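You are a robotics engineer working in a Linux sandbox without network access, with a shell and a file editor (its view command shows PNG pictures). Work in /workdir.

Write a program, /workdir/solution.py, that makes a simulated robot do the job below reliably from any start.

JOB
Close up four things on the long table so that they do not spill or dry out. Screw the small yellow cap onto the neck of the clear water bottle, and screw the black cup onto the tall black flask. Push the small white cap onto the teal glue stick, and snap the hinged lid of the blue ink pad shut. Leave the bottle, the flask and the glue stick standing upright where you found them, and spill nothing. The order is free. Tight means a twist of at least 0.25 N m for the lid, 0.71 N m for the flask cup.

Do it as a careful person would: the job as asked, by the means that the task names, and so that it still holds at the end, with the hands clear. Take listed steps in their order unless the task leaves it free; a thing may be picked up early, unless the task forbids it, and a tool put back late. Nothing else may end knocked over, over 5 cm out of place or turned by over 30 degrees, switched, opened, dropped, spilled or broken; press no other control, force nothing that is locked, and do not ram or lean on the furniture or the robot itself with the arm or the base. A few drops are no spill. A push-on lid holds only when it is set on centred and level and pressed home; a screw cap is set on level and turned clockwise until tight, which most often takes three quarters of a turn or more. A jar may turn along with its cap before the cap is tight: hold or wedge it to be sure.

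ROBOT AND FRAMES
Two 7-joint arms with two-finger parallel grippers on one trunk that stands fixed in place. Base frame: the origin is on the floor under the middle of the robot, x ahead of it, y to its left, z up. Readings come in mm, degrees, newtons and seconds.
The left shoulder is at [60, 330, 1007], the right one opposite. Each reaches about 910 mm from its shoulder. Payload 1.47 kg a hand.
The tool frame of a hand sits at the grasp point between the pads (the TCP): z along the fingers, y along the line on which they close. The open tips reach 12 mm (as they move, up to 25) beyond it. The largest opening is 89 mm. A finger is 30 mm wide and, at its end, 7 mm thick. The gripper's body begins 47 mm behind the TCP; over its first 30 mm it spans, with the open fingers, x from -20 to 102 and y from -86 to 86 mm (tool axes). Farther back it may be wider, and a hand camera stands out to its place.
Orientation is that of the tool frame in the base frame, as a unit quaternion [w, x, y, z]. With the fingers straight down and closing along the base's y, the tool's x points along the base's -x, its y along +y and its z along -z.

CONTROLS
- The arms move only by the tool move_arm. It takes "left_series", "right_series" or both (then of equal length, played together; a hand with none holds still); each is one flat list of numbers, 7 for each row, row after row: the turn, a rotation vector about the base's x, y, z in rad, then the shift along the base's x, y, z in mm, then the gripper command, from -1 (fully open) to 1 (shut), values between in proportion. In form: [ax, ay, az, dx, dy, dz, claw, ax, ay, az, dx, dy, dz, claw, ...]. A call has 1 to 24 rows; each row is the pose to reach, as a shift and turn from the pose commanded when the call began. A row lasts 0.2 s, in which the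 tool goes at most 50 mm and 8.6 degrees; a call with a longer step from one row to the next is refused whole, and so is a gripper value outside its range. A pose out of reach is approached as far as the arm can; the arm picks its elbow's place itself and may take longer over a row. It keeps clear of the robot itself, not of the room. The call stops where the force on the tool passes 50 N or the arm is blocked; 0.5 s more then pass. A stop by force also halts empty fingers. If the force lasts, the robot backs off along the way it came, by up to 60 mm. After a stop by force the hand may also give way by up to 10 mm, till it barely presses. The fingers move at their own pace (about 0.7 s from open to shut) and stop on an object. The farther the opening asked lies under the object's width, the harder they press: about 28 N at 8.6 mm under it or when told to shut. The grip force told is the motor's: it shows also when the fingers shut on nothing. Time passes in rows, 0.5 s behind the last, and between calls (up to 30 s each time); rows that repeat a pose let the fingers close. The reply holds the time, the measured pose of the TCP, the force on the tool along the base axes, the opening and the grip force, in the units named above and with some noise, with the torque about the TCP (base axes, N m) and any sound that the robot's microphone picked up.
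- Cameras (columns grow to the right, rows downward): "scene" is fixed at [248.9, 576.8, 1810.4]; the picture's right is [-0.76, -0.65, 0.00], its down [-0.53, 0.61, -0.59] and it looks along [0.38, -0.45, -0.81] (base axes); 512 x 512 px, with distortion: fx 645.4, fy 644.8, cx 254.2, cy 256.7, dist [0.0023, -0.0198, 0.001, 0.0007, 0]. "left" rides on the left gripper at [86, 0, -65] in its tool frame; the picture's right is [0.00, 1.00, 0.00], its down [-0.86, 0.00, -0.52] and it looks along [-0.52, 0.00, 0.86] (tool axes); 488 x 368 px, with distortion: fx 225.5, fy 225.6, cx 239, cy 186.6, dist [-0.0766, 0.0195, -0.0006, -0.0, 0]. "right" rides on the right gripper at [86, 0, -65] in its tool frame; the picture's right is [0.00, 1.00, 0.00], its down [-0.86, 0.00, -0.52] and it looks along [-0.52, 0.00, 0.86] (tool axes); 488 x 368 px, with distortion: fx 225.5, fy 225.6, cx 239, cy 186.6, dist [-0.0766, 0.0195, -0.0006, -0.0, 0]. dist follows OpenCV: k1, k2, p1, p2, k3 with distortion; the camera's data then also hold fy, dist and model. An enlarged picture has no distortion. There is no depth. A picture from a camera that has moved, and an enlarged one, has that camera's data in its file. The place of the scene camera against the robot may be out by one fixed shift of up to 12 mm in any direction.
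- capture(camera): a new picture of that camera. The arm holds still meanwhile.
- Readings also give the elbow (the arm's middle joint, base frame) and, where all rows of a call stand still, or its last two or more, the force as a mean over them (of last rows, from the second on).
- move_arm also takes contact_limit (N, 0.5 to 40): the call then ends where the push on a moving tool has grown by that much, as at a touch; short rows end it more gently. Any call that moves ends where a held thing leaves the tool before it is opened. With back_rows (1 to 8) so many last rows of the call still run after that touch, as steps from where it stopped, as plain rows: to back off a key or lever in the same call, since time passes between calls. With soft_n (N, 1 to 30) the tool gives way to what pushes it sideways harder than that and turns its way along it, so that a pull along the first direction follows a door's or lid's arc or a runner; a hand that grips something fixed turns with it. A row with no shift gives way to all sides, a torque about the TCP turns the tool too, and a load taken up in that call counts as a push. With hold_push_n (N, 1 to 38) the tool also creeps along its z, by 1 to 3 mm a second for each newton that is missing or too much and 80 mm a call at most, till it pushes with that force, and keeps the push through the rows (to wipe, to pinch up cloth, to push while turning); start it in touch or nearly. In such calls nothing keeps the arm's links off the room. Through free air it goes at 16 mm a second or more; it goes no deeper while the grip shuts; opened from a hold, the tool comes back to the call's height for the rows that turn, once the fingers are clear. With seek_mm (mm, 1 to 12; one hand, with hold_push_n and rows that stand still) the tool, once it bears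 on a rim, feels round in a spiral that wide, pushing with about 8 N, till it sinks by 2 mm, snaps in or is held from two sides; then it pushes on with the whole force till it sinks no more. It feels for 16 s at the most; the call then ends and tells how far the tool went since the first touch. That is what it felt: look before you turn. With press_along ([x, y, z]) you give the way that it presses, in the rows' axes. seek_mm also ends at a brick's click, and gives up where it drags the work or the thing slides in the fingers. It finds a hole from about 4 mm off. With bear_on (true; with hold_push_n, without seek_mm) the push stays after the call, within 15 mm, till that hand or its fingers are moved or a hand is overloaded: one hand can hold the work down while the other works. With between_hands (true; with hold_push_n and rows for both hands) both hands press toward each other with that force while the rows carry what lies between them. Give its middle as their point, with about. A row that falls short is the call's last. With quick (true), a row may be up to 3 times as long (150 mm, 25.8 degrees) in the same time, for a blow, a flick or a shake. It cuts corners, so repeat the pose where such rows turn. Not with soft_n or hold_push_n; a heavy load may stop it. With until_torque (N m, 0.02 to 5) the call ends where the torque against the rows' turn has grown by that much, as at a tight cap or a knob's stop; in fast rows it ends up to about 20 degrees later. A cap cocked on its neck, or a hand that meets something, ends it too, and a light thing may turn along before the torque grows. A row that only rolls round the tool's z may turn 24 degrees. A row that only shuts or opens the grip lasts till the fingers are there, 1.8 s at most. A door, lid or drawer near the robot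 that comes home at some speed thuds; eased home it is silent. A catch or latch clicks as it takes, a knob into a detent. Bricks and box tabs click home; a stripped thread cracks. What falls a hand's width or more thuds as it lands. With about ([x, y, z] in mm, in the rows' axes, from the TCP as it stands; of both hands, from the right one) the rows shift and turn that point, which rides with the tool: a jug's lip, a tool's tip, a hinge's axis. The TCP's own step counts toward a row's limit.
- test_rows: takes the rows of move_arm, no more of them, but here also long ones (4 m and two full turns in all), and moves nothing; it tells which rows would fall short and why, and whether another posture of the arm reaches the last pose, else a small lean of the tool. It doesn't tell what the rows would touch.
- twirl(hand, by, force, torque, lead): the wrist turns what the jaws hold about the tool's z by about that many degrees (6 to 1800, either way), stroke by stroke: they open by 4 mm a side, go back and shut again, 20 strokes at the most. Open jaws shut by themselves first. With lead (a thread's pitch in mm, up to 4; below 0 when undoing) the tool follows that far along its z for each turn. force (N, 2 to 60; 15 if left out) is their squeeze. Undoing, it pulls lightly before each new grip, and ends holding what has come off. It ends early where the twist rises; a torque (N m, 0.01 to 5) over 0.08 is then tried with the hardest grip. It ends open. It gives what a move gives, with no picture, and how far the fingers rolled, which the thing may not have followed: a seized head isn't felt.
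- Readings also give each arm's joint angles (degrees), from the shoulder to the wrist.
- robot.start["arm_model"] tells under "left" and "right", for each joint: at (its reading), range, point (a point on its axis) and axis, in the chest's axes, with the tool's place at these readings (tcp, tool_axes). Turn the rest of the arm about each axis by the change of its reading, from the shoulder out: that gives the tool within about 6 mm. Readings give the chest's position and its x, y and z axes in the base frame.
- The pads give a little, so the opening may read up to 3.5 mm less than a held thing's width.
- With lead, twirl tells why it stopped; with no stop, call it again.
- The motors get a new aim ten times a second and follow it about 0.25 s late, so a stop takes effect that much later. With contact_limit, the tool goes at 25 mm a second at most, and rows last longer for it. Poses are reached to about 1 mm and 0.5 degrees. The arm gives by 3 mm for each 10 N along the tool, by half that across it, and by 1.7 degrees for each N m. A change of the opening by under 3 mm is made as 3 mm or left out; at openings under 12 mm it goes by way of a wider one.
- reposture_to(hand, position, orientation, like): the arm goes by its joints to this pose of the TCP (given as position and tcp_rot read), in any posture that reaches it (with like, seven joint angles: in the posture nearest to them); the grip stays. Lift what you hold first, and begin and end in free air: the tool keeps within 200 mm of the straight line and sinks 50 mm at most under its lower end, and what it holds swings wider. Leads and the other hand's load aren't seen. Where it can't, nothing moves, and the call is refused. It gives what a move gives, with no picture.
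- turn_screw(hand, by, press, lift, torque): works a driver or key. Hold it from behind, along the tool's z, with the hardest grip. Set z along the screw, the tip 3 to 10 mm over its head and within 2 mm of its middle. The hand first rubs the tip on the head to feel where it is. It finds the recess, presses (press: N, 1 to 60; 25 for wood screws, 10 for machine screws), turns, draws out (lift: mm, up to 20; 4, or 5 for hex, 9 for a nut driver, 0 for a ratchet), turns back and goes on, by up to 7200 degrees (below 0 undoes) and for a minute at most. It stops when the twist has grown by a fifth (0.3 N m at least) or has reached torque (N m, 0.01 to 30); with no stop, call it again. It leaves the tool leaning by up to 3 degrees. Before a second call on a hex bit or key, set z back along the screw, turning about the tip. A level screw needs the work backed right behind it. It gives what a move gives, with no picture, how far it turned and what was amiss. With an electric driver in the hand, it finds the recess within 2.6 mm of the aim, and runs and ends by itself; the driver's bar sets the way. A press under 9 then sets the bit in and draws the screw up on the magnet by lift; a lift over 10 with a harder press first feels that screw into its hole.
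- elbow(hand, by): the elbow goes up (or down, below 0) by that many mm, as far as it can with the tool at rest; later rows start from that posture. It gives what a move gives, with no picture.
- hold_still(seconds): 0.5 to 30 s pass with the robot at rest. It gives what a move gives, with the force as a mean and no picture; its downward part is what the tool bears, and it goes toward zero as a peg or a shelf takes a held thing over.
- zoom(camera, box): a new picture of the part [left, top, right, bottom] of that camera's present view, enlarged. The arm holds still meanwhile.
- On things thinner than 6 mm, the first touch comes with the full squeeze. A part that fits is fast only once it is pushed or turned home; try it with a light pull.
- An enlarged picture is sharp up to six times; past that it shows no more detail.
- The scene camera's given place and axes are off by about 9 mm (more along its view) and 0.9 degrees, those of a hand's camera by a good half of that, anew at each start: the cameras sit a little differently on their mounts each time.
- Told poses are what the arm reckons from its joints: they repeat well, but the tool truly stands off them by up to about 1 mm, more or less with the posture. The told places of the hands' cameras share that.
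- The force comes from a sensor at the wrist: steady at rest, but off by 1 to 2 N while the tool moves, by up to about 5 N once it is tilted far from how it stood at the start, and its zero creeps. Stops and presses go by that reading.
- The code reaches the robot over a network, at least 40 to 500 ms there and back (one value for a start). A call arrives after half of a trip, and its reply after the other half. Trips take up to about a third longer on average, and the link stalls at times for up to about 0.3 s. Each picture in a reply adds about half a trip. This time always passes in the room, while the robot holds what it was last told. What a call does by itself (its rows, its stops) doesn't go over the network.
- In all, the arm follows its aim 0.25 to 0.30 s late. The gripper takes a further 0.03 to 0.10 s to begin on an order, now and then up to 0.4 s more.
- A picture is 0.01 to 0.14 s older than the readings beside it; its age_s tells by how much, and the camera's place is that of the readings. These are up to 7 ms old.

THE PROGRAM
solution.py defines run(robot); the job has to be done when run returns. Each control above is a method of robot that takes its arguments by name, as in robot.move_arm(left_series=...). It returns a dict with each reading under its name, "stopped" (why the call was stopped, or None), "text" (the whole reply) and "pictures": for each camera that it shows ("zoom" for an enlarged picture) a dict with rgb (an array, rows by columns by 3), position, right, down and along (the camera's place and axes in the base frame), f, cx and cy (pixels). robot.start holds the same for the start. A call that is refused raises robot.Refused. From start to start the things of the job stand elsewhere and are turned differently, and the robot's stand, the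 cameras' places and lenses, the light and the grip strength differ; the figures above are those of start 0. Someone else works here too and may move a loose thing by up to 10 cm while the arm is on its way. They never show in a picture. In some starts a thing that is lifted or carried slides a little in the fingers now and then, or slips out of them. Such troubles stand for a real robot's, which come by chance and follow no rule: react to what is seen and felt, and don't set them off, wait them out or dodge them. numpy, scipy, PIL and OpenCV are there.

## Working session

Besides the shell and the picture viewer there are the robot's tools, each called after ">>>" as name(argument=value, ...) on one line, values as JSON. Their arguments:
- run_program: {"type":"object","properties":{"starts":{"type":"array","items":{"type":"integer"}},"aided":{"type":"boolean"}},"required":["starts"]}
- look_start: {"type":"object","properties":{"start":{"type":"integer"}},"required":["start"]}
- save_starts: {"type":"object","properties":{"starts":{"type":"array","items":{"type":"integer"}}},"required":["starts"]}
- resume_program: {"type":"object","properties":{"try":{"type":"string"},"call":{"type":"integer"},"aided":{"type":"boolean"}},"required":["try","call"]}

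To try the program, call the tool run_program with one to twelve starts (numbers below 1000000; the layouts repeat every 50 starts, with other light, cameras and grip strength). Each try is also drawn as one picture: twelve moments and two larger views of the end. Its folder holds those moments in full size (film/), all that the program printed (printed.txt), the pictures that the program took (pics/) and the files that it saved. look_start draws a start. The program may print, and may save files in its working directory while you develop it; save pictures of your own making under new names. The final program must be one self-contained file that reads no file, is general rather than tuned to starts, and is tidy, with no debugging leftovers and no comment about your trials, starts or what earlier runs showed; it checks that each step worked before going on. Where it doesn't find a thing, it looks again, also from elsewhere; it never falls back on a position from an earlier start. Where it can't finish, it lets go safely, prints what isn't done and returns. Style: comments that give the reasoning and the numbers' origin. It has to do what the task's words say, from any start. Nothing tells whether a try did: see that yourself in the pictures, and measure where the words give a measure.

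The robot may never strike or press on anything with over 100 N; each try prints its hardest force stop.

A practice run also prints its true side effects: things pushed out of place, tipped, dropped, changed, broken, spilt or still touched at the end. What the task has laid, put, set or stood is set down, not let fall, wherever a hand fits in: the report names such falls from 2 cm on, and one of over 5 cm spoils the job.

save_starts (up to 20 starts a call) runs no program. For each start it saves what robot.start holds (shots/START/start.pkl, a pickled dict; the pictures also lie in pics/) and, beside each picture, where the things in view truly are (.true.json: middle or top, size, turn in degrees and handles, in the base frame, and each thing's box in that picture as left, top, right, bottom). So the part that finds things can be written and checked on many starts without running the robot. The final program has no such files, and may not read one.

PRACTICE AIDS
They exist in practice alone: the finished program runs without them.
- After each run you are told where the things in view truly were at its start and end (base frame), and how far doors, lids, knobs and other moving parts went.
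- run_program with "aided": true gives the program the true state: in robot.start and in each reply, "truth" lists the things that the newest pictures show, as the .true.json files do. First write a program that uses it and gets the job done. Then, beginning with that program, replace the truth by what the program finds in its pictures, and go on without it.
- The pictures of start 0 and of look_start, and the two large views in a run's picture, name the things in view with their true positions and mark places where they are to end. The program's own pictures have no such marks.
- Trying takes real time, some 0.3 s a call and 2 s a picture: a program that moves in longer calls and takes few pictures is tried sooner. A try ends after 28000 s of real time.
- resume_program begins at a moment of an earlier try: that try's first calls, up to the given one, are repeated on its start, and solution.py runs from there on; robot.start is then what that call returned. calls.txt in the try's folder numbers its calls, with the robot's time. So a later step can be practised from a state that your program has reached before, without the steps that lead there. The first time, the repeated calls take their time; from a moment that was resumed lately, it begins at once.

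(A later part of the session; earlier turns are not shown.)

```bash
        holders = [other.as_posts(other.pose, other.joints) for other in self.arms if other.sideways]
        chain = self.lifting(arm, arm.pose, look, cap.name, np.concatenate([self.posts(cap.name), *holders]))
        arm.check(chain)
        for pose in chain:
            arm.go(pose, 25 if self.way_back else 5)
            self.way_back.insert(0, pose)
        for _ in range(2):
            self.find(arm, vessel)
            held, lean = self.in_hand(arm, cap.name, foot, upright)
            pose = over + (0, 0, 0, 0, lean * (abs(lean) > 2), 0)  # A smaller lean is within the picture's error.
            pose[:3] = on_table(self.place[vessel], cap.rim + 4) - orientation(pose) @ held
            seated = self.attempt(self.feel_in, arm, pose, cap, held)
            if seated or arm.gap < 8:  # A cap lost here may have dropped into place; the next look will tell.
                self.capped.add(vessel)
                del self.place[cap.name]
                if not seated:
                    raise Trouble(f"the {WORDS[cap.name]} slipped out over the {WORDS[vessel]}")
                return arm.at + arm.axes @ held
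            arm.go(np.r_[arm.at[:2], pose[2] + 11, pose[3:]], 8)
            arm.go(look, 20)
        raise Trouble(f"the {WORDS[cap.name]} does not go onto the {WORDS[vessel]}")

    @staticmethod
    def press(arm, rest, force):
        """Push down in steps of about 4 N until a snap is heard or this force is reached, then ease off.

        Gives the lowest height, or infinity if there was neither: no catch here is as much as 8 mm deep.
        """
        start = arm.at[2]
        for _ in range(20):
            arm.nudge(-2.5 * UP)
            reached, lowest = arm.force[2] - rest, arm.at[2]
            snapped = "snap" in arm.reply.get("heard", "")
            if snapped or reached > force or start - lowest > 8:
                break
        arm.nudge(max(reached, 0) / 1.5 * UP)
        return lowest if snapped or reached > force else np.inf

    def close_glue(self, fetch, name):
        """Push the white cap on. It snaps at about 10 N, and the table backs the stick."""
        arm = fetch.pick.arm
        if fetch.put:
            self.set_on(fetch, name)
        else:
            self.take(fetch.pick, name)
        pressed = self.press(arm, arm.force[2], 28) < np.inf
        self.let_go(arm)
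        self.place[name] = np.r_[arm.at[:2], 0]
        arm.go(backed(arm.pose, 70), 10)
        self.find(arm, name)
        if not pressed:
            raise Trouble("the white cap did not snap home")
        print("The white cap is pressed home on the glue stick.")
        self.shut.add(name)

    def close_pad(self, plan, name):
        """Draw the lid forward and press it home, then check its height and its look."""
        arm, before = plan.arm, self.place[name]
        self.enter(plan, 0)
        self.find(arm, name)
        spin = turn((self.place[name] - before) * UP)
        chain = [np.r_[on_table(self.place[name]) + spin @ (pose[:3] - on_table(before)), pose[3:]]
                 for pose in plan.chain]
        arm.go(chain[2], 20)
        for pose in chain[3:-2]:
            arm.go(pose, 8, contact_limit=10)
        rest = arm.force[2]
        self.touch_down(arm, 20, 5)
        high = self.press(arm, rest, 18) - chain[-2][2]
        arm.go(chain[-1], 15)
        if not self.looks_closed(arm, name) or high > 2:
            raise Trouble("the lid of the ink pad is not pressed home")
        print("The lid of the ink pad is shut.")
        self.capped.add(name)
        self.shut.add(name)

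    def steady(self, plan, vessel):
        """Take hold of a vessel from the side.

        That view tells well where it is sideways, which the fingers need, but hardly how far: the clear bottle seems
        some 7 mm farther than it is. So the distance is only checked, and kept from the survey.
        """
        arm, before = plan.arm, self.place[vessel]
        self.enter(plan, OPEN)
        self.locate(arm, vessel, vessel + " side")
        ahead = outward(plan.chain[2])
        farther = (self.place[vessel] - before) @ ahead
        if not -8 < farther < 22:
            raise Trouble(f"the {WORDS[vessel]} is not where it was")
        self.place[vessel] = self.place[vessel] - farther * ahead
        pose = shifted(plan.chain[2], self.place[vessel] - before)
        arm.go(backed(pose, 60), 20, within=1)
        arm.go(pose, 10, within=0.8, contact_limit=6)
        self.close_on(arm, vessel, HOLD_WIDTH[vessel])

    @staticmethod
    def stroke(arm, degrees, step, push, **options):
        """Turn clockwise, pushing down so that the hand follows the thread; tells how far it turned."""
        poses = [turned(arm.pose, -a) for a in np.linspace(0, degrees, int(np.ceil(abs(degrees) / step)) + 1)[1:]]
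        before = arm.angles[0]
        arm.follow(np.array(poses), hold_push_n=push, press_along=[0, 0, -1], **options)
        return before - arm.angles[0]

    def tighten(self, arm, vessel, axis):
        """Screw a cap down until the wrist, at rest, measures the twist aimed at. Gives that twist.

        Each grip starts with the wrist wound back, which allows 325 degrees; either thread takes about 300. The turn
        is quick until the twist starts to rise and then goes in steps, because a stop by torque comes late.
        """
        cap = CAPS[vessel]
        grip, twist = GRIPS[cap.name], 0
        for _ in range(5):
            sunk = (cap.seated - cap.home) * min(self.screwed[vessel] / 300, 1)
            pose = np.r_[on_table(axis, cap.seated - sunk + grip.height), arm.bearing(axis), 0, 0]
            arm.go(pose)
            arm.go(turned(pose, 163 - arm.side * arm.joints[6]), within=0.6)
            rest = arm.feel()[1, 2]
            self.close_on(arm, cap.name, grip.width)
            arm.load, left, push = cap.name, 325, 5
            while left > 12 and twist < 0.25 * cap.aim:
                left -= self.stroke(arm, min(left, 120), 6, push, until_torque=0.3 * cap.aim)
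                twist = max(abs(arm.torque[2] - rest), 0.3 * cap.aim * bool(arm.reply["stopped"]))
            for _ in range(12):
                if left < 0:
                    break
                left -= self.stroke(arm, np.clip((cap.aim - twist) / cap.stiffness / 2 + 1, 2, 10), 2, push)
                before, twist = twist, arm.torque[2] - rest
                if twist > cap.aim:
                    break
                if twist < before + 0.02:  # No gain: bear down harder, as one does when the fingers slip.
                    push = min(push + 5, 20)
            self.screwed[vessel] += 325 - left
            if twist > cap.tight and self.screwed[vessel] < 150:  # Firm after half the thread means cocked, not tight.
                print(f"The {WORDS[cap.name]} binds too early: turning it back.")
                self.screwed[vessel] += self.stroke(arm, left - 325, 5, 2)
                twist = 0
            self.let_go(arm)
            arm.nudge(push / 1.3 * UP)  # Take back what the push had bent the arm by.
            if twist > 1.1 * cap.tight:
                return twist
        raise Trouble(f"the {WORDS[cap.name]} does not get tight")

    def close_screw(self, plan, vessel):
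        """Steady a vessel with one hand; with the other, set its cap on unless it is there already, and tighten it."""
        arm, cap = plan.twist.arm, CAPS[vessel]
        self.steady(plan.hold, vessel)
        if plan.fetch:
            axis = self.set_on(plan.fetch, vessel)
            self.let_go(arm)
        else:
            self.enter(plan.twist, GRIPS[cap.name].opening)
            self.find(arm, vessel)
            axis = self.place[vessel]
            arm.go(np.r_[axis[:2], arm.pose[2:]])
        twist = self.tighten(arm, vessel, axis)
        print(f"The {WORDS[cap.name]} is on the {WORDS[vessel]}, tight with {twist:.2f} N m.")
        self.shut.add(vessel)

    # Deciding what comes next.

    def wanted(self, name):
        """Whether a thing is still to be closed, and all that it takes has been found."""
        ready = name == "pad" or name in self.capped or CAPS[name].name in self.place
        return name in self.place and ready and name not in self.shut and self.setbacks[name] < PATIENCE

    def closing(self, name):
        """The next step toward closing a thing: closing it, else bringing it near, else recovering its cap."""
        if not self.wanted(name):
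            return None
        if name == "pad":
            plan = self.snap()
            return plan and Step(plan.cost, name, self.close_pad, plan)
        cap = CAPS[name].name
        if cap not in self.place or not self.tipped(cap):
            here = self.push_on() if name == "glue" else self.screw_on(name, self.place[name])
            # Screwing costs up to 130 with all the room it needs; then moving the vessel can gain nothing.
            stays = name == "glue" or here and (here.cost < 130 or name in self.home)
            plan = cheapest([here, None if stays else self.bring_near(name)])
            if plan:
                action = self.shift if plan is not here else self.close_glue if name == "glue" else self.close_screw
                return Step(plan.cost, name, action, plan)
        plan = cap in self.place and self.recover(cap)
        return Step(plan.cost, name, self.shift_cap, plan) if plan else None

    def supposing(self, vessel, place, name):
        """What the next step for a thing would cost if a vessel stood at this place."""
        now, self.place[vessel] = self.place[vessel], place
        step = self.closing(name)
        self.place[vessel] = now
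        return step.cost if step else np.inf

    def moving(self, vessel, place):
        """The step of carrying a vessel. It outlasts the patience for closing, so that the vessel still goes back."""
        plan = self.setbacks[vessel] < PATIENCE + 6 and self.carry(vessel, place)
        return plan and Step(plan.cost, vessel, self.shift, plan)

    def with_room(self, name):
        """The next step for a thing that is hemmed in: moving a tall neighbour away, if that helps enough."""
        step = self.closing(name)
        cost = step.cost if step else np.inf
        if not self.wanted(name) or cost < 120 or step and name in HOLD_WIDTH:
            return step
        needs = [self.place[n] for n in (name, name in CAPS and CAPS[name].name) if n in self.place]
        for vessel in [v for v in HOLD_WIDTH if v in self.place and v != name]:
            spots, gaps = self.free_spots(vessel)
            far = np.min([np.linalg.norm(spots - need, axis=1) for need in needs], 0)
            way = np.linalg.norm(spots - self.place[vessel], axis=1)
            for spot in spread(spots, 0.3 * way - np.minimum(far, 260) - np.minimum(gaps, 80), 3, 80):
                aside = self.supposing(vessel, spot, name) + 70 < cost and self.moving(vessel, spot)
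                if aside:
                    self.setbacks[name] += 1
                    return aside
        return step

    def next_step(self):
        """What to do now, or None.

        The pad and the glue stick come first if they are in the open, which makes room. While a vessel is away from
        its place, it is closed, and so is whatever it would be in the way of; then it goes back. The rest follows.
        """
        small = cheapest(map(self.closing, ("pad", "glue")))
        if small and small.cost < 55:
            return small
        away = [(vessel, home) for vessel, home in self.home.items() if vessel in self.place]
        for vessel, home in away:
            for name in sorted(("pad", *CAPS), key=vessel.__ne__):
                step = self.closing(name)
                slack = 100 if name in HOLD_WIDTH else 5  # Having two vessels away at once must gain much.
                if step and (name == vessel or step.cost + slack < self.supposing(vessel, home, name)):
                    return step
        steps = itertools.chain(itertools.starmap(self.moving, reversed(away)),
                                map(self.closing, HOLD_WIDTH), map(self.with_room, ("pad", *CAPS)))
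        return next(filter(None, steps), None)

    def work(self):
        views = [view for arm in self.arms for view in arm.calibrate()]
        self.clear_away()
        for _ in range(80):  # With no setback, the job takes four to ten steps.
            self.survey(views)
            views = []
            self.home = {vessel: home for vessel, home in self.home.items()
                         if vessel not in self.place or np.linalg.norm(self.place[vessel] - home) > 15}
            step = self.next_step()
            if step is None:
                return
            if not self.attempt(step.action, step.plan, step.name):
                self.setbacks[step.name] += 1
                self.failed += self.tried[-1:]
                if step.name in CAPS:  # From now on, its cap isn't taken to be standing without a look.
                    self.lie.setdefault(CAPS[step.name].name, "standing " + CAPS[step.name].name)
            self.clear_away()


def run(robot):
    job = Job(robot)
    job.attempt(job.work)
    undone = [f"the {WORDS[name]} is not closed" for name in ("pad", *CAPS) if name not in job.shut]
    undone += [f"the {WORDS[name]} is not seen standing" for name in CAPS if name not in job.place]
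    undone += [f"the {WORDS[name]} is not back in its place" for name in job.home]
    print("Not done: " + "; ".join(undone) + "." if undone else "All four are closed and in their places.")
E
bash dev/build.sh final; awk 'length>120{print FILENAME": "FNR": "length}' solution.py; python -m pyflakes solution.py 2>&1 | head; wc -l solution.py
```

```text
python3.13: No module named pyflakes
1641 solution.py
```

```bash
cd /workdir && ls dev && cat dev/build.sh && cat dev/tail.py && cat dev/sum.sh && wc -l solution.py
```

```text
bak1
bak2
base.py
build.sh
bundle.py
bundle2.py
cal0.pkl
cal0.py
cal1.py
cam.py
f15.png
f16.png
kin.py
last.sh
m.png
mont.py
mounts.pkl
mv.py
ov.py
p1_see.py
p2_move.py
p3_job.py
p4_do.py
plan.png
plan.py
rings.py
scene_0.png
scene_18.png
scene_27.png
scene_36.png
scene_45.png
scene_9.png
sol_023.py
sum.sh
summ.py
t_abs.py
t_col.py
t_dz.py
t_far.py
t_fing.py
t_held.py
t_held2.py
t_plan.py
t_srch.py
tail.py
truth.py
x_flip.py
x_meas.py
x_slip.py
cd /workdir; cat dev/p1_see.py dev/p2_move.py dev/p3_job.py dev/p4_do.py > solution.py
if [ "$1" != final ]; then cat dev/tail.py >> solution.py; echo "USE_TRUTH = $([ "$1" = truth ] && echo True || echo False)" >> solution.py; fi
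python -c "import ast;ast.parse(open('solution.py').read())"


# ---- development only ----
import pickle, time, traceback
LOG = []
TN = {'water bottle': 'bottle', 'vacuum flask': 'flask', 'glue stick': 'glue', 'ink pad': 'pad', 'glue stick cap': 'white', 'lid': 'yellow'}
TRUE = {}
def note(reply):
    for t in reply.get('truth', []) or []:
        n = TN.get(t['name'], 'cup' if 'cup' in t['name'] else t['name'])
        TRUE[n] = t
class Spy:
    def __init__(s, r): s.r, s.start, s.Refused, s.n, s.t = r, r.start, r.Refused, 0, 0; note(r.start)
    def __getattr__(s, k):
        def f(**kw):
            s.n += 1; rep = getattr(s.r, k)(**kw); note(rep); s.t = rep.get('time', s.t)
            if rep.get('stopped') and 'as much as was asked' not in rep['stopped'] and 'amount asked' not in rep['stopped'] or rep.get('heard'):
                print(f"  #{s.n} {k} stopped={str(rep.get('stopped'))[:150]} heard={rep.get('heard')}")
            return rep
        return f
def tr(n):
    t = TRUE.get(n)
    return np.array(t['centre'], float) if t else np.full(3, np.nan)
def r1(x): return np.round(np.asarray(x, float), 1).tolist()
_search, _climb = search, climb
LAST = {}
def search(shape, views, taken, last):
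    p, q = _search(shape, views, taken, last); n = 'pad' if 'pad' in shape else shape.split()[-1]
    LAST.setdefault('s', []).append(f"{shape if shape.split()[0] in LIES else n} {q:.2f}" + (f"({np.linalg.norm(p[:2] - tr(n)[:2]):.0f})" if n in TRUE else f"{p[:2].astype(int).tolist()}"))
    if USE_TRUTH and n in TRUE: return np.r_[tr(n)[:2], 0], 1
    return p, q
def climb(*a, **k):
    b, q = _climb(*a, **k); LAST['c'] = (b, q)
    if LAST.pop('force', None) and USE_TRUTH and LAST['name'] in TRUE: return np.r_[tr(LAST['name'])[:2], 0], 1
    return b, q
def wrap(cls, name, after):
    f = getattr(cls, name)
    def g(self, *a, **k):
        try: out = f(self, *a, **k)
        except Exception as e: after(self, e, *a); raise
        after(self, out, *a); return out
    setattr(cls, name, g)
_view = Arm.view
def view(self, *a):
    v = _view(self, *a); LAST['v'] = v
    LOG.append(dict(n=self.robot.n, hand=self.hand, pic=v.picture, mount=self.mount, true=dict(TRUE), tag=LAST.pop('tag', None))); return v
Arm.view = view
_locate = Job.locate
def locate(self, arm, name, shape, *a):
    LAST.update(name=name, tag=('locate', name, shape, self.place[name])); p0 = self.place[name]
    try: return _locate(self, arm, name, shape, *a)
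    finally: b, q = LAST['c']; print(f"  #{self.robot.n} {arm.hand[0]} locate {shape} q{q:.2f} moved{r1(b - p0)} err{r1(b[:2] - tr(name)[:2])}")
Job.locate = locate
_ex = Job.examine
def examine(self, arm, name):
    LAST['tag'] = ('examine', name, self.shape(name), self.place[name]); p0, s0 = self.place[name], self.shape(name)
    try: return _ex(self, arm, name)
    finally: print(f"  #{self.robot.n} {arm.hand[0]} examine {s0} {r1(p0)} -> {self.shape(name)} {r1(self.place[name])} q{LAST['a']:.2f} true {r1(tr(name))} {TRUE.get(name, {}).get('tilt')}")
Job.examine = examine
_att = attitude
def attitude(*a):
    o = _att(*a); LAST['a'] = o[0]; return o
wrap(Job, 'looks_closed', lambda s, o, arm, n: print(f"  #{s.robot.n} looks_closed {n} {o}"))
wrap(Planner, 'lifting', lambda s, o, *a: print('  lifting', [r1(p[:4].round()) for p in o]))
_inh = Job.in_hand
def in_hand(self, arm, name, foot, upright):
    LAST['tag'] = ('held', name, foot, upright)
    b = _inh(self, arm, name, foot, upright); t = TRUE.get(name); q = LAST['c'][1]; b = np.r_[b[0], b[1]]
    print(f"  #{self.robot.n} in_hand {name} q{q:.2f} foot{r1(foot)} d{r1(b - np.r_[foot, 0])}", t and (r1((tr(name) - arm.at) @ arm.axes), t['tilt'])); return b[:3], b[3]
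Job.in_hand = in_hand
def _s(self, out, *a): print(f"#{self.robot.n} t{self.robot.t:.0f} survey", ' '.join(LAST.pop('s', [])))
wrap(Job, 'survey', _s)
def desc(p):
    if p is None: return '-'
    if isinstance(p, Plan): return f"{p.arm.hand[0]}{r1(p.chain[2][3:])}"
    return ' '.join(desc(x) for x in p[1:])
wrap(Job, 'next_step', lambda s, o: isinstance(o, tuple) and print(f"STEP {o.name} {o.action.__name__} cost {o.cost:.0f} {desc(o.plan)} n{len(getattr(o.plan, 'chain', []))}"))
wrap(Arm, 'calibrate', lambda s, o: print('cal', s.hand, r1(s.mount[0] - CAMERA_AT), np.degrees(Rotation.from_matrix(s.mount[1] @ CAMERA_AXES.T).as_rotvec()).round(2), round(LAST['c'][1], 2)))
wrap(Job, 'close_on', lambda s, o, arm, n, w: print(f"  #{s.robot.n} grip {n} gap {arm.gap} f{arm.reply[arm.hand + '_finger_force']} F{r1(arm.force)}"))
wrap(Job, 'touch_down', lambda s, o, arm, *a: print(f"  #{s.robot.n} touch {bool(o)} at{r1(arm.at)} F{r1(arm.force)}"))
wrap(Job, 'press', lambda s, o, arm, *a: print(f"  #{s.robot.n} press {o} at{r1(arm.at)} F{r1(arm.force)}"))
wrap(Job, 'stroke', lambda s, o, arm, d, st, push: print(f"  #{s.robot.n} stroke {d:.0f}->{o if isinstance(o, Exception) else round(o)} push{push} z{arm.at[2]:.1f} T{arm.torque[2]:.2f} F{r1(arm.force)} j7 {arm.joints[6]:.0f}"))
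wrap(Arm, 'feel', lambda s, o: isinstance(o, np.ndarray) and abs(o[0,2]) > 3 and print('   feel', o.round(2).tolist()))
_bear = Job.bear
def bear(self, arm, path):
    go, rec = arm.go, [np.r_[arm.force, arm.torque]]
    def g(*a, **k): go(*a, **k); rec.append(np.r_[arm.force, arm.torque])
    arm.go = g
    try: _bear(self, arm, path)
    finally:
        del arm.go; rec = np.array(rec); d = rec - rec[0]
        print(f"  #{self.robot.n} bear F0 {rec[0].round(2).tolist()} dFz {d[1:, 2].round(1).tolist()} dT {np.linalg.norm(d[1:, 3:], axis=1).round(2).tolist()}")
Job.bear = bear
_run = run
def run(robot):
    t0 = time.process_time()
    try: _run(Spy(robot))
    except Exception: print(traceback.format_exc())
    print('cpu', round(time.process_time() - t0))
    pickle.dump(LOG, open('log.pkl', 'wb')); print(' ' * 3000)
for d in /workdir/runs/$1_*; do echo "== $(basename $d) $(grep -c . $d/calls.txt) calls, feels $(grep -c ' feel ' $d/printed.txt)"; grep -E "Trouble|Traceback|Error|tight with|Not done|stopped=[^N]" $d/printed.txt | grep -v "as much as was asked\|the torque" | cut -c1-220; done
1641 solution.py
```

```bash
cd /workdir && cat dev/p1_see.py
```

```text
"""Close up the water bottle, the flask, the glue stick and the ink pad on the long table.

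The program repeats one cycle: survey the table with both hand cameras, plan one step, do it, take the hands clear.
A step closes one thing or prepares for that: it brings a vessel to where both hands reach it, moves one out of the
way, puts it back, or rights a fallen cap. Each step looks closely at what it is about to touch and checks its own
result. One that goes wrong ends with the hands clear, and the next cycle starts from what is then seen.

Units are mm, degrees, N and N m, in the robot's base frame. A place on the table is (x, y, turn).
"""
import itertools
from collections import namedtuple

import cv2
import numpy as np
from scipy.optimize import least_squares
from scipy.spatial import ConvexHull
from scipy.spatial.transform import Rotation

# ------------------------------------------------------------------------------------------------------------ seeing

UP = np.array([0.0, 0.0, 1.0])
TABLE = 720.5  # Height of the table top as the arms read it. It stands in for the depth that the cameras lack.
# A hand camera's nominal place and axes (right, down, along) in the tool frame, from the robot's description.
CAMERA_AT = np.array([86.0, 0.0, -65.0])
CAMERA_AXES = np.array([[0, 1, 0], [-0.8558, 0, -0.5173], [-0.5173, 0, 0.8558]]).T
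NODES = np.linspace(0, 1, 12)  # Where along an edge the picture is sampled.


def raised(parts, lift):
    """The same outline parts, higher up."""
    return [(kind, radius, height + lift, *more) for kind, radius, height, *more in parts]


# Outlines of the round things, measured in enlarged pictures. Each part is (kind, radius, height over the foot, ...):
# "foot" is the near half of a ring, "side" the two flanks with their length, "top" the far half of a rim with the
# radius to which its edge is rounded.
YELLOW = [("foot", 15.8, 0), ("side", 15.7, 1, 9), ("top", 12.5, 10, 3.0)]
WHITE = [("foot", 12.5, 0), ("side", 12.5, 1, 26), ("top", 11.0, 27.2, 1.6), ("foot", 12.5, 27.6), ("foot", 11.4, 28.8)]
CUP = [("foot", 37.1, 0.3), ("side", 36.4, 3, 25), ("side", 35, 30, 26), ("top", 27.7, 59.5, 6.3)]
GLUE = [("foot", 12.5, 0), ("side", 12.5, 2, 64)]
BOTTLE = [("side", 31, 15, 40), ("side", 32.2, 63, 50), ("foot", 32, 63.3), ("foot", 32, 113)]
FLASK = [("side", 37.5, 4, 184), ("foot", 38, 189.5)]
OUTLINES = {
    # Whole things, for the survey.
    "yellow": YELLOW, "white": WHITE, "cup": CUP,
    "glue": GLUE + [("top", 8, 88, 0), ("foot", 8, 81.8), ("side", 8, 82, 6)],
    "bottle": BOTTLE + [("top", 15.9, 200, 0), ("foot", 15.6, 197)],
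    "flask": FLASK + [("foot", 38, 1), ("side", 27.4, 204, 44), ("top", 25.5, 252.1, 1.9), ("top", 22.6, 253, 0),
                      ("foot", 22.6, 253)],
    "capped glue": GLUE + raised(WHITE, 68),
    "capped bottle": BOTTLE + raised(YELLOW[2:], 203.3) + [("foot", 15.6, 197)],
    "capped flask": FLASK + [("foot", 38, 1)] + raised(CUP[1:], 199.2),
    # What the holding hand sees from the side.
    "bottle side": BOTTLE + [("foot", 15.9, 197.7), ("foot", 15.9, 201.4)],
    "flask side": FLASK,
    # What a hand sees from close above. The bottle's clear neck hardly shows, but its yellow ring does.
    "bottle top": [("top", 15.9, 200, 0), ("foot", 15.6, 197)],
    "flask top": [("top", 22.6, 253, 0), ("foot", 22.6, 253), ("top", 25, 254.8, 0), ("foot", 25, 255),
                  ("top", 25.5, 252.1, 1.9)],
    "capped bottle top": raised(YELLOW[1:], 203.3) + [("foot", 15.6, 197)],
    "capped flask top": raised(CUP, 199.2),
}
OUTLINES.update({"glue top": OUTLINES["glue"], "capped glue top": OUTLINES["capped glue"]})

# A cap that has fallen may rest in three ways, given by the tilt of its axis. Its silhouette tells them apart, helped
# by the radius of its bore where that shows.
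LIES = {"standing": 0, "lying": 90, "upturned": 180}
SILHOUETTES = {"yellow": YELLOW, "white": WHITE[:3], "cup": CUP}
BORES = {"white": 10.0, "cup": 30.3}

# Upright cylinders (radius, height) that enclose each thing; those of the vessels include the cap.
BULK = {
    "yellow": [(16, 13)], "white": [(12.5, 29)], "cup": [(37, 66)], "glue": [(12.5, 97)],
    "bottle": [(32, 160), (19, 217)], "flask": [(38, 265)],
}
BULK.update({f"{lie} {name}": [(np.hypot(radius, height / 2), 2 * radius) if lie == "lying" else (radius, height)]
             for lie in LIES for name in SILHOUETTES for radius, height in BULK[name]})

# Spots of known colour on each thing: (colour, distance from its axis toward the camera, height).
COLOURS = {
    "yellow": [("yellow", 0, 13), ("yellow", 8, 13)],
    "white": [("white", 0, 29), ("white", 6, 29)],
    "cup": [("dark", 0, 66), ("dark", 20, 66), ("dark", -20, 66), ("dark", 36, 20), ("dark", 36, 40)],
    "glue": [("teal", 12, 15), ("teal", 12, 35), ("teal", 12, 55)],
    "bottle": [("green", 32, 65), ("green", 32, 69), ("white", 32, 100), ("yellow", 15, 199)],
    "flask": [("dark", 38, 20), ("dark", 38, 70), ("dark", 38, 120), ("dark", 38, 170), ("dark", 28, 225)],
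}


def turn(vector):
    """The rotation matrix of a rotation vector in degrees."""
    return Rotation.from_rotvec(np.radians(vector)).as_matrix()


def unit(v):
    return v / np.maximum(np.linalg.norm(v, axis=-1, keepdims=True), 1e-9)


def ramp(value, zero, one):
    """A soft threshold, rising or falling."""
    return np.clip((value - zero) / (one - zero), 0, 1)


def lines(ends):
    """Sample points along straight edges that are given by their ends."""
    ends = np.array(ends, float)
    return ends[:, :1] + NODES[:, None] * (ends[:, 1:] - ends[:, :1])


def on_table(place, height=0.0):
    """The point at this height over a place on the table."""
    place = np.asarray(place, float)
    return np.concatenate([place[..., :2], np.full(place.shape[:-1] + (1,), TABLE + height)], -1)


def round_outline(parts, eye):
    """The curves that a round thing shows to each eye, all in the thing's own frame; left and right ones alternate."""
    far, bearing = np.hypot(eye[:, :1], eye[:, 1:2]), np.arctan2(eye[:, 1:2], eye[:, :1])
    curves = []
    for kind, radius, height, *more in parts:
        graze = np.arccos(np.minimum(radius / far, 1))  # Where the line of sight touches the ring.
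        for sign in (1, -1):
            if kind == "side":  # Flanks don't show to an eye that is nearly on the axis.
                angle, r, h = graze, radius, height + NODES * more[0] * (graze > 0.4)
            else:  # Seen from below, near and far halves change places.
                angle = graze + (np.pi * ((kind == "top") == (eye[:, 2:] > height)) - graze) * NODES
                slope = np.arctan2(np.abs(radius - far * np.cos(angle)), np.abs(eye[:, 2:] - height))
                r, h = radius + sum(more) * np.cos(slope), height + sum(more) * np.sin(slope)
            angle = bearing + sign * angle + 0 * NODES
            curves.append(np.stack([r * np.cos(angle), r * np.sin(angle), h + 0 * angle], -1))
    return np.stack(curves, 1)


class View:
    """A hand camera's picture, with the camera's true mount (place, axes) in the tool frame."""

    def __init__(self, picture, mount):
        told = np.array([picture["right"], picture["down"], picture["along"]]).T
        self.picture, self.maps = picture, {}
        self.tcp, self.tool = picture["tcp"], Rotation.from_matrix(told @ CAMERA_AXES.T).as_matrix()
        self.eye, self.axes = self.tcp + self.tool @ mount[0], self.tool @ mount[1]

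    def pixels(self, points):
        """Project points by OpenCV's lens model; enlarged pictures have no distortion."""
        p = self.picture
        local = ((points - self.eye) @ self.axes).astype(np.float32)
        depth = np.maximum(local[..., 2], 20)
        x, y = local[..., 0] / depth, local[..., 1] / depth
        if "dist" in p:
            k1, k2, p1, p2, k3 = map(float, p["dist"])
            r = x * x + y * y
            s = 1 + r * (k1 + r * (k2 + r * k3))
            x, y = (x * s + 2 * p1 * x * y + p2 * (r + 2 * x * x),
                    y * s + 2 * p2 * x * y + p1 * (r + 2 * y * y))
        return np.stack([p["cx"] + p["f"] * x, p["cy"] + p.get("fy", p["f"]) * y], -1)

    @staticmethod
    def read(image, pixels):
        """The image's values at these pixels, zero outside it."""
        flat = np.clip(pixels, -9, 9999).astype(np.float32).reshape(len(pixels), -1, 2)
        return cv2.remap(image, flat, None, cv2.INTER_LINEAR).reshape(pixels.shape[:-1] + image.shape[2:])

    def colour(self, name):
        """How much each pixel has of a colour, from 0 to 1.

        Exposure varies, so hues go by each channel's share and brightness by the picture's median. Each ramp spans the
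        gap between the thing's own value and that of the brown table top.
        """
        if name not in self.maps:
            rgb = cv2.GaussianBlur(self.picture["rgb"].astype(np.float32), (0, 0), 0.7)
            r, g, b = np.moveaxis(rgb / (rgb.sum(2, keepdims=True) + 15), 2, 0)
            light = rgb.mean(2) / np.median(rgb)
            self.maps.update(
                yellow=ramp(g - b, 0.06, 0.16) * ramp(r - g, 0.16, 0.1),
                teal=ramp(g - r, 0.08, 0.18) * ramp(abs(g - b), 0.14, 0.08),
                blue=ramp(b - g, 0.06, 0.13),
                green=ramp(g - r, 0.03, 0.1) * ramp(g - b, 0, 0.04),
                white=ramp(light, 1.3, 2.0) * ramp(abs(r - b), 0.12, 0.07),
                dark=np.maximum(ramp(light, 0.7, 0.45), ramp(light, 1.5, 1.0) * ramp(b - r, -0.03, 0.01))
                * ramp(b - g, 0.12, 0.07))
        return self.maps[name]

    def edges(self, weights, blur):
        """The gradient tensor over the weighted Lab channels.

        It is scaled by the strongest edge nearby, so that black on dark wood counts like white on it. The floor of 0.7
        Lab units keeps the camera's grain from counting.
        """
        if (weights, blur) not in self.maps:
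            lab = cv2.cvtColor(self.picture["rgb"].astype(np.float32) / 255, cv2.COLOR_RGB2Lab)
            lab = cv2.GaussianBlur(lab * np.float32(weights), (0, 0), blur)
            gx, gy = (cv2.Scharr(lab, -1, *order, scale=blur / 32) for order in ((1, 0), (0, 1)))
            tensor = np.dstack([(gx * gx).sum(2), (gx * gy).sum(2), (gy * gy).sum(2)])
            size = 2 * int(2 * blur + 1) + 1
            strongest = cv2.dilate(np.sqrt(tensor[..., 0] + tensor[..., 2]), np.ones((size, size)))
            self.maps[weights, blur] = tensor / (strongest[..., None] + 0.7) ** 2
        return self.maps[weights, blur]

    def match(self, curves, blur, weights=(1, 2, 2)):
        """For each set of curves, how well edges run along it: 1 at best, about 0 on mere texture.

        Hue counts double by default, because shadows and wood grain change mainly the lightness.
        """
        at = self.pixels(curves)
        tx, ty = np.moveaxis(np.gradient(at, axis=-2), -1, 0)
        xx, xy, yy = np.moveaxis(self.read(self.edges(weights, blur), at), -1, 0)
        across = np.sqrt(np.maximum(xx * ty * ty - 2 * xy * tx * ty + yy * tx * tx, 0))
        along = np.sqrt(np.maximum(xx * tx * tx + 2 * xy * tx * ty + yy * ty * ty, 0))
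        return (across - along).sum((1, 2)) / (np.hypot(tx, ty).sum((1, 2)) + 1e-6)


def climb(score, centre, span, samples=3000):
    """The best parameters within about centre +- span, and their score.

    Edge scores have many local peaks, so this scatters guesses and closes in on the best few, at first on a blurred
    picture. The last steps are a 600th of the span, well under a pixel.
    """
    random = np.random.default_rng(0)
    span = np.array(span, float)
    guesses = centre + span * random.uniform(-1, 1, (samples, len(span)))
    for stage in range(11):
        values = score(guesses, 2.0 if stage < 3 else 0.9)
        best = guesses[np.argsort(-values)[:20 if stage < 3 else 6]]
        steps = span * 0.08 * 0.68 ** stage * random.normal(size=(300, len(span)))
        guesses = np.vstack([best, best[random.integers(len(best), size=300)] + steps])
    return best[0], values.max()


# The cameras sit some 5 mm and half a degree off their nominal mounts, while the white cap has under 1 mm of play.
# So each is calibrated against its own open fingers, whose edges these are in the tool frame.
FINGER = [((17.7, 50.5, -28), (17.7, 50.5, 5)), ((17.7, 46, 7.45), (17.7, 49.7, 7.45)),
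          ((-9.3, 44.4, 9.7), (10.7, 44.4, 9.7)), ((-14, 44.4, -24), (-14, 44.4, 5))]
FINGERS = lines(np.concatenate([FINGER, np.multiply(FINGER, (1, -1, 1))]))


def fit_fingers(pictures, mount, span):
    """Shift the mount and roll it about the tool's z until the fingers show where they are; also gives the score."""
    views = [View(p, mount) for p in pictures]

    def score(guesses, blur):
        points = (FINGERS - mount[0] - guesses[:, None, None, :3]) @ turn(guesses[:, 3:] * UP)[:, None] + mount[0]
        return np.mean([v.match(v.tcp + points @ v.tool.T, blur) for v in views], 0)

    best, quality = climb(score, np.zeros(4), span, 20000)
    return (mount[0] + best[:3], turn(best[3] * UP) @ mount[1]), quality


def fit_floor(pictures, mount):
    """Lean the mount until two pictures, taken before and after a turn of the wrist, agree about the floor.

    The fingers are too near to tell a lean from a shift; the floor is far enough. With under 20 features on it, the
    mount stays as it is.
    """
    sift = cv2.SIFT_create(1500, contrastThreshold=0.02)
    greys = [cv2.normalize(cv2.cvtColor(p["rgb"], cv2.COLOR_RGB2GRAY), None, 0, 255, cv2.NORM_MINMAX) for p in pictures]
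    found = [sift.detectAndCompute(grey, None) for grey in greys]
    if min(len(keys) for keys, _ in found) < 20:
        return mount
    pairs = [(a.queryIdx, a.trainIdx) for a, b in cv2.BFMatcher().knnMatch(found[0][1], found[1][1], k=2)
             if a.distance < 0.8 * b.distance]
    if len(pairs) < 20:
        return mount
    rays = []
    for p, (keys, _), chosen in zip(pictures, found, zip(*pairs)):
        lens = np.array([[p["f"], 0, p["cx"]], [0, p["fy"], p["cy"]], [0, 0, 1]])
        pixels = np.array([[keys[i].pt] for i in chosen]) - 0.25  # SIFT's doubling of the picture adds a quarter pixel.
        rays.append(np.c_[cv2.undistortPoints(pixels, lens, np.array(p["dist"], float))[:, 0], np.ones(len(chosen))])

    def misses(lean):
        spots = []
        for p, ray in zip(pictures, rays):
            view = View(p, (mount[0], turn([*lean, 0]) @ mount[1]))
            ray = ray @ view.axes.T
            spots.append(view.eye[:2] - ray[:, :2] * view.eye[2] / np.minimum(ray[:, 2:], -0.1))
        return spots[0] - spots[1]

    on_floor = np.linalg.norm(misses([0, 0]), axis=1) < 45  # What is higher up misses by more than a lean explains.
    if on_floor.sum() < 20:
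        return mount
    best = least_squares(lambda lean: misses(lean)[on_floor].ravel(), [0.0, 0.0], loss="cauchy", f_scale=2.5)
    return mount[0], turn([*best.x, 0]) @ mount[1]


# The ink pad's edges. It measures 72 by 110, with the hinge at +x, on the side away from the robot; the open lid leans
# back by 10 degrees.
PAD_OUTLINES = {
    "pad": lines([((-36, -55, 0), (-36, 55, 0)), ((-36, -55, 9), (34, -55, 9)), ((-36, 55, 9), (34, 55, 9)),
                  ((38, -55, 14), (48, -55, 80)), ((38, 55, 14), (48, 55, 80)), ((49, -53, 82), (49, 53, 82))]),
    "shut pad": lines([((-36, -53, 12), (-36, 53, 12)), ((36, -53, 17), (36, 53, 17)),
                       ((-34, -55, 15), (34, -55, 15)), ((-34, 55, 15), (34, 55, 15))]),
}


def likeness(shape, places, view):
    """How well the picture's colours suit this shape at each place, from 0 to 1."""
    feet = on_table(places)
    toward = unit((view.eye - feet) * (1, 1, 0))
    if shape in PAD_OUTLINES:
        spots = [("blue", feet + (x, y, 12)) for x in (-22, 22) for y in (-40, 40)]
    else:
        spots = [(colour, feet + r * toward + h * UP) for colour, r, h in COLOURS[shape.split()[-1]]]
    return np.mean([view.read(view.colour(colour), view.pixels(p)) for colour, p in spots], 0)


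def resting(shape, places):
    """Mouths and axes of a cap with its middle over each place. A lying cap's top points along the place's turn."""
    lie, name = shape.split()
    frames = turn(places[:, 2:] * UP) @ turn([0, LIES[lie], 0])
    return on_table(places, BULK[shape][0][1] / 2) - BULK[name][0][1] / 2 * frames[:, :, 2], frames


def placed(curves, origins, frames):
    return origins[:, None, None] + curves @ np.swapaxes(frames, 1, 2)[:, None]


def outline(shape, places, eye):
    """The curves that this shape would show to the eye at each place."""
    feet = on_table(places)
    if shape in PAD_OUTLINES:
        return placed(PAD_OUTLINES[shape], feet, turn(places[:, 2:] * UP))
    if shape.split()[0] in LIES:
        mouths, frames = resting(shape, places)
        curves = round_outline(SILHOUETTES[shape.split()[1]], np.einsum("ni,nij->nj", eye - mouths, frames))
        return placed(curves, mouths, frames)
    return feet[:, None, None] + round_outline(OUTLINES[shape], eye - feet)


def channels(shape):
    """Lab weights for a close look. The clear bottle is full of reflections, so its top goes by yellowness."""
    return (0.2, 0, 3) if "bottle top" in shape else (1, 2, 2)


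def fit(shape, view, near):
    """The best place for this shape within 14 mm (twice a survey's error) of another, and its score."""
    return climb(lambda guesses, blur: view.match(outline(shape, guesses, view.eye), blur, channels(shape)),
                 near, [14, 14, 20 * ("pad" in shape)])


def is_there(shape, view, place):
    """Whether a fitted outline really is the thing.

    One flank alone may lie along any edge, so both must match: a true flank scores 0.24 or more, a chance one under
    0.14. The pad's straight edges prove less and are backed by its colour.
    """
    curves = outline(shape, place[None], view.eye)
    if shape in PAD_OUTLINES:
        return view.match(curves, 0.9)[0] > 0.22 and likeness(shape, place[None], view)[0] > 0.2
    return min(view.match(curves[:, flank::2], 0.9, channels(shape))[0] for flank in (0, 1)) > 0.17


def attitude(name, view, near):
    """How a cap that may have fallen rests: (score, shape, place)."""
    angles = np.pi / 2 * (np.arange(4)[:, None] + NODES)
    bore = BORES.get(name, 0) * np.stack([np.cos(angles), np.sin(angles), 0 * angles], -1)

    def fits(shape):
        def score(guesses, blur):
            # Where the mouth would face the camera, a bore that shows speaks for the guess, a missing one against it.
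            mouths, frames = resting(shape, guesses)
            shown = (name in BORES) * ((unit(mouths - view.eye) * frames[:, :, 2]).sum(1) > 0.25)
            return (view.match(outline(shape, guesses, view.eye), blur)
                    + 0.3 * shown * (view.match(placed(bore, mouths, frames), blur) - 0.35))

        for side in (0, 180) if "lying" in shape else (0,):
            place, quality = climb(score, near + (0, 0, side), [18, 18, 90 * ("lying" in shape)], 5000)
            yield quality, shape, place

    return max((found for lie in LIES for found in fits(f"{lie} {name}")), key=lambda found: found[0])


def fit_held(curves, view, foot, down):
    """Where a held cap's foot really is in the tool frame, and how the cap leans about the fingers' line.

    The fingers centre it sideways. It may have slid down by as much as they overlap it, up to 26 mm, or pivoted
    between them. Straying costs a little, so that a faint picture doesn't invent a slide.
    """
    ways = np.array([np.cross((0, 1, 0), down), (0, 1, 0), down])

    def moved(points, guesses):
        return (points + (guesses[:, :3] @ ways)[:, None, None]) @ turn(guesses[:, 3:] * (0, -1, 0))[:, None]

    def score(guesses, blur):
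        strayed = np.minimum(np.abs(guesses) * (0.012, 0.005, 0.012, 0.008), 0.05).sum(1)
        return view.match(view.tcp + moved(foot + curves, guesses) @ view.tool.T, blur) - strayed

    near, wide = climb(score, np.zeros(4), [2, 1.5, 2, 3], 6000), climb(score, (0, 0, 12, 0), [3, 1.5, 14, 14], 12000)
    best, _ = max(near, wide, key=lambda found: found[1])
    return moved(foot, best[None])[0, 0, 0], best[3]


def search(shape, views, taken, last):
    """Find a shape anywhere in the arms' reach: its place, and its score in the two views that show it best.

    Colour picks the candidates and edges decide among them. A thing on the floor would seem to stand at another place
    in each view, so it scores low. Taken (place, radius) are left out, and the last known place is favoured.
    """
    def colours(places):
        return np.array([likeness(shape, places, v) for v in views])

    def each(places):
        edges = np.array([v.match(outline(shape, places, v.eye), 1.2) for v in views])
        return edges * (0.2 + 0.8 * colours(places))

    grid = np.moveaxis(np.mgrid[200:960:6.0, -620:720:6.0, 0:1][..., 0], 0, -1)
    tint = colours(grid.reshape(-1, 3)).sum(0).reshape(grid.shape[:2])
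    tint -= 0.7 * cv2.blur(tint, (25, 25))  # A thing is a patch that stands out within 150 mm, not a wide area.
    for place, radius in taken:
        tint[np.linalg.norm(grid[..., :2] - place[:2], axis=-1) < radius] = -np.inf
    count = 3000 if "cup" in shape or "flask" in shape else 800  # Shadows are dark too.
    grid = grid.reshape(-1, 3)[np.argsort(-tint.ravel())[:count]]
    if "lying" in shape:
        grid = np.concatenate([grid[::2] + (0, 0, azimuth) for azimuth in range(0, 180, 30)])
    scores = each(grid).sum(0)
    if last is not None:  # It is there still, or within the 10 cm by which someone may move it.
        away = np.linalg.norm(grid[:, :2] - last[:2], axis=1)
        scores *= 1 + 0.25 * (away < 12) + 0.25 * (away < 120)
    near = grid[scores.argmax()] + np.mgrid[-6:7:2, -6:7:2, 0:1].reshape(3, -1).T
    scores = each(near)
    best = scores.sum(0).argmax()
    return near[best], np.sort(scores[:, best])[-2:].mean()
```

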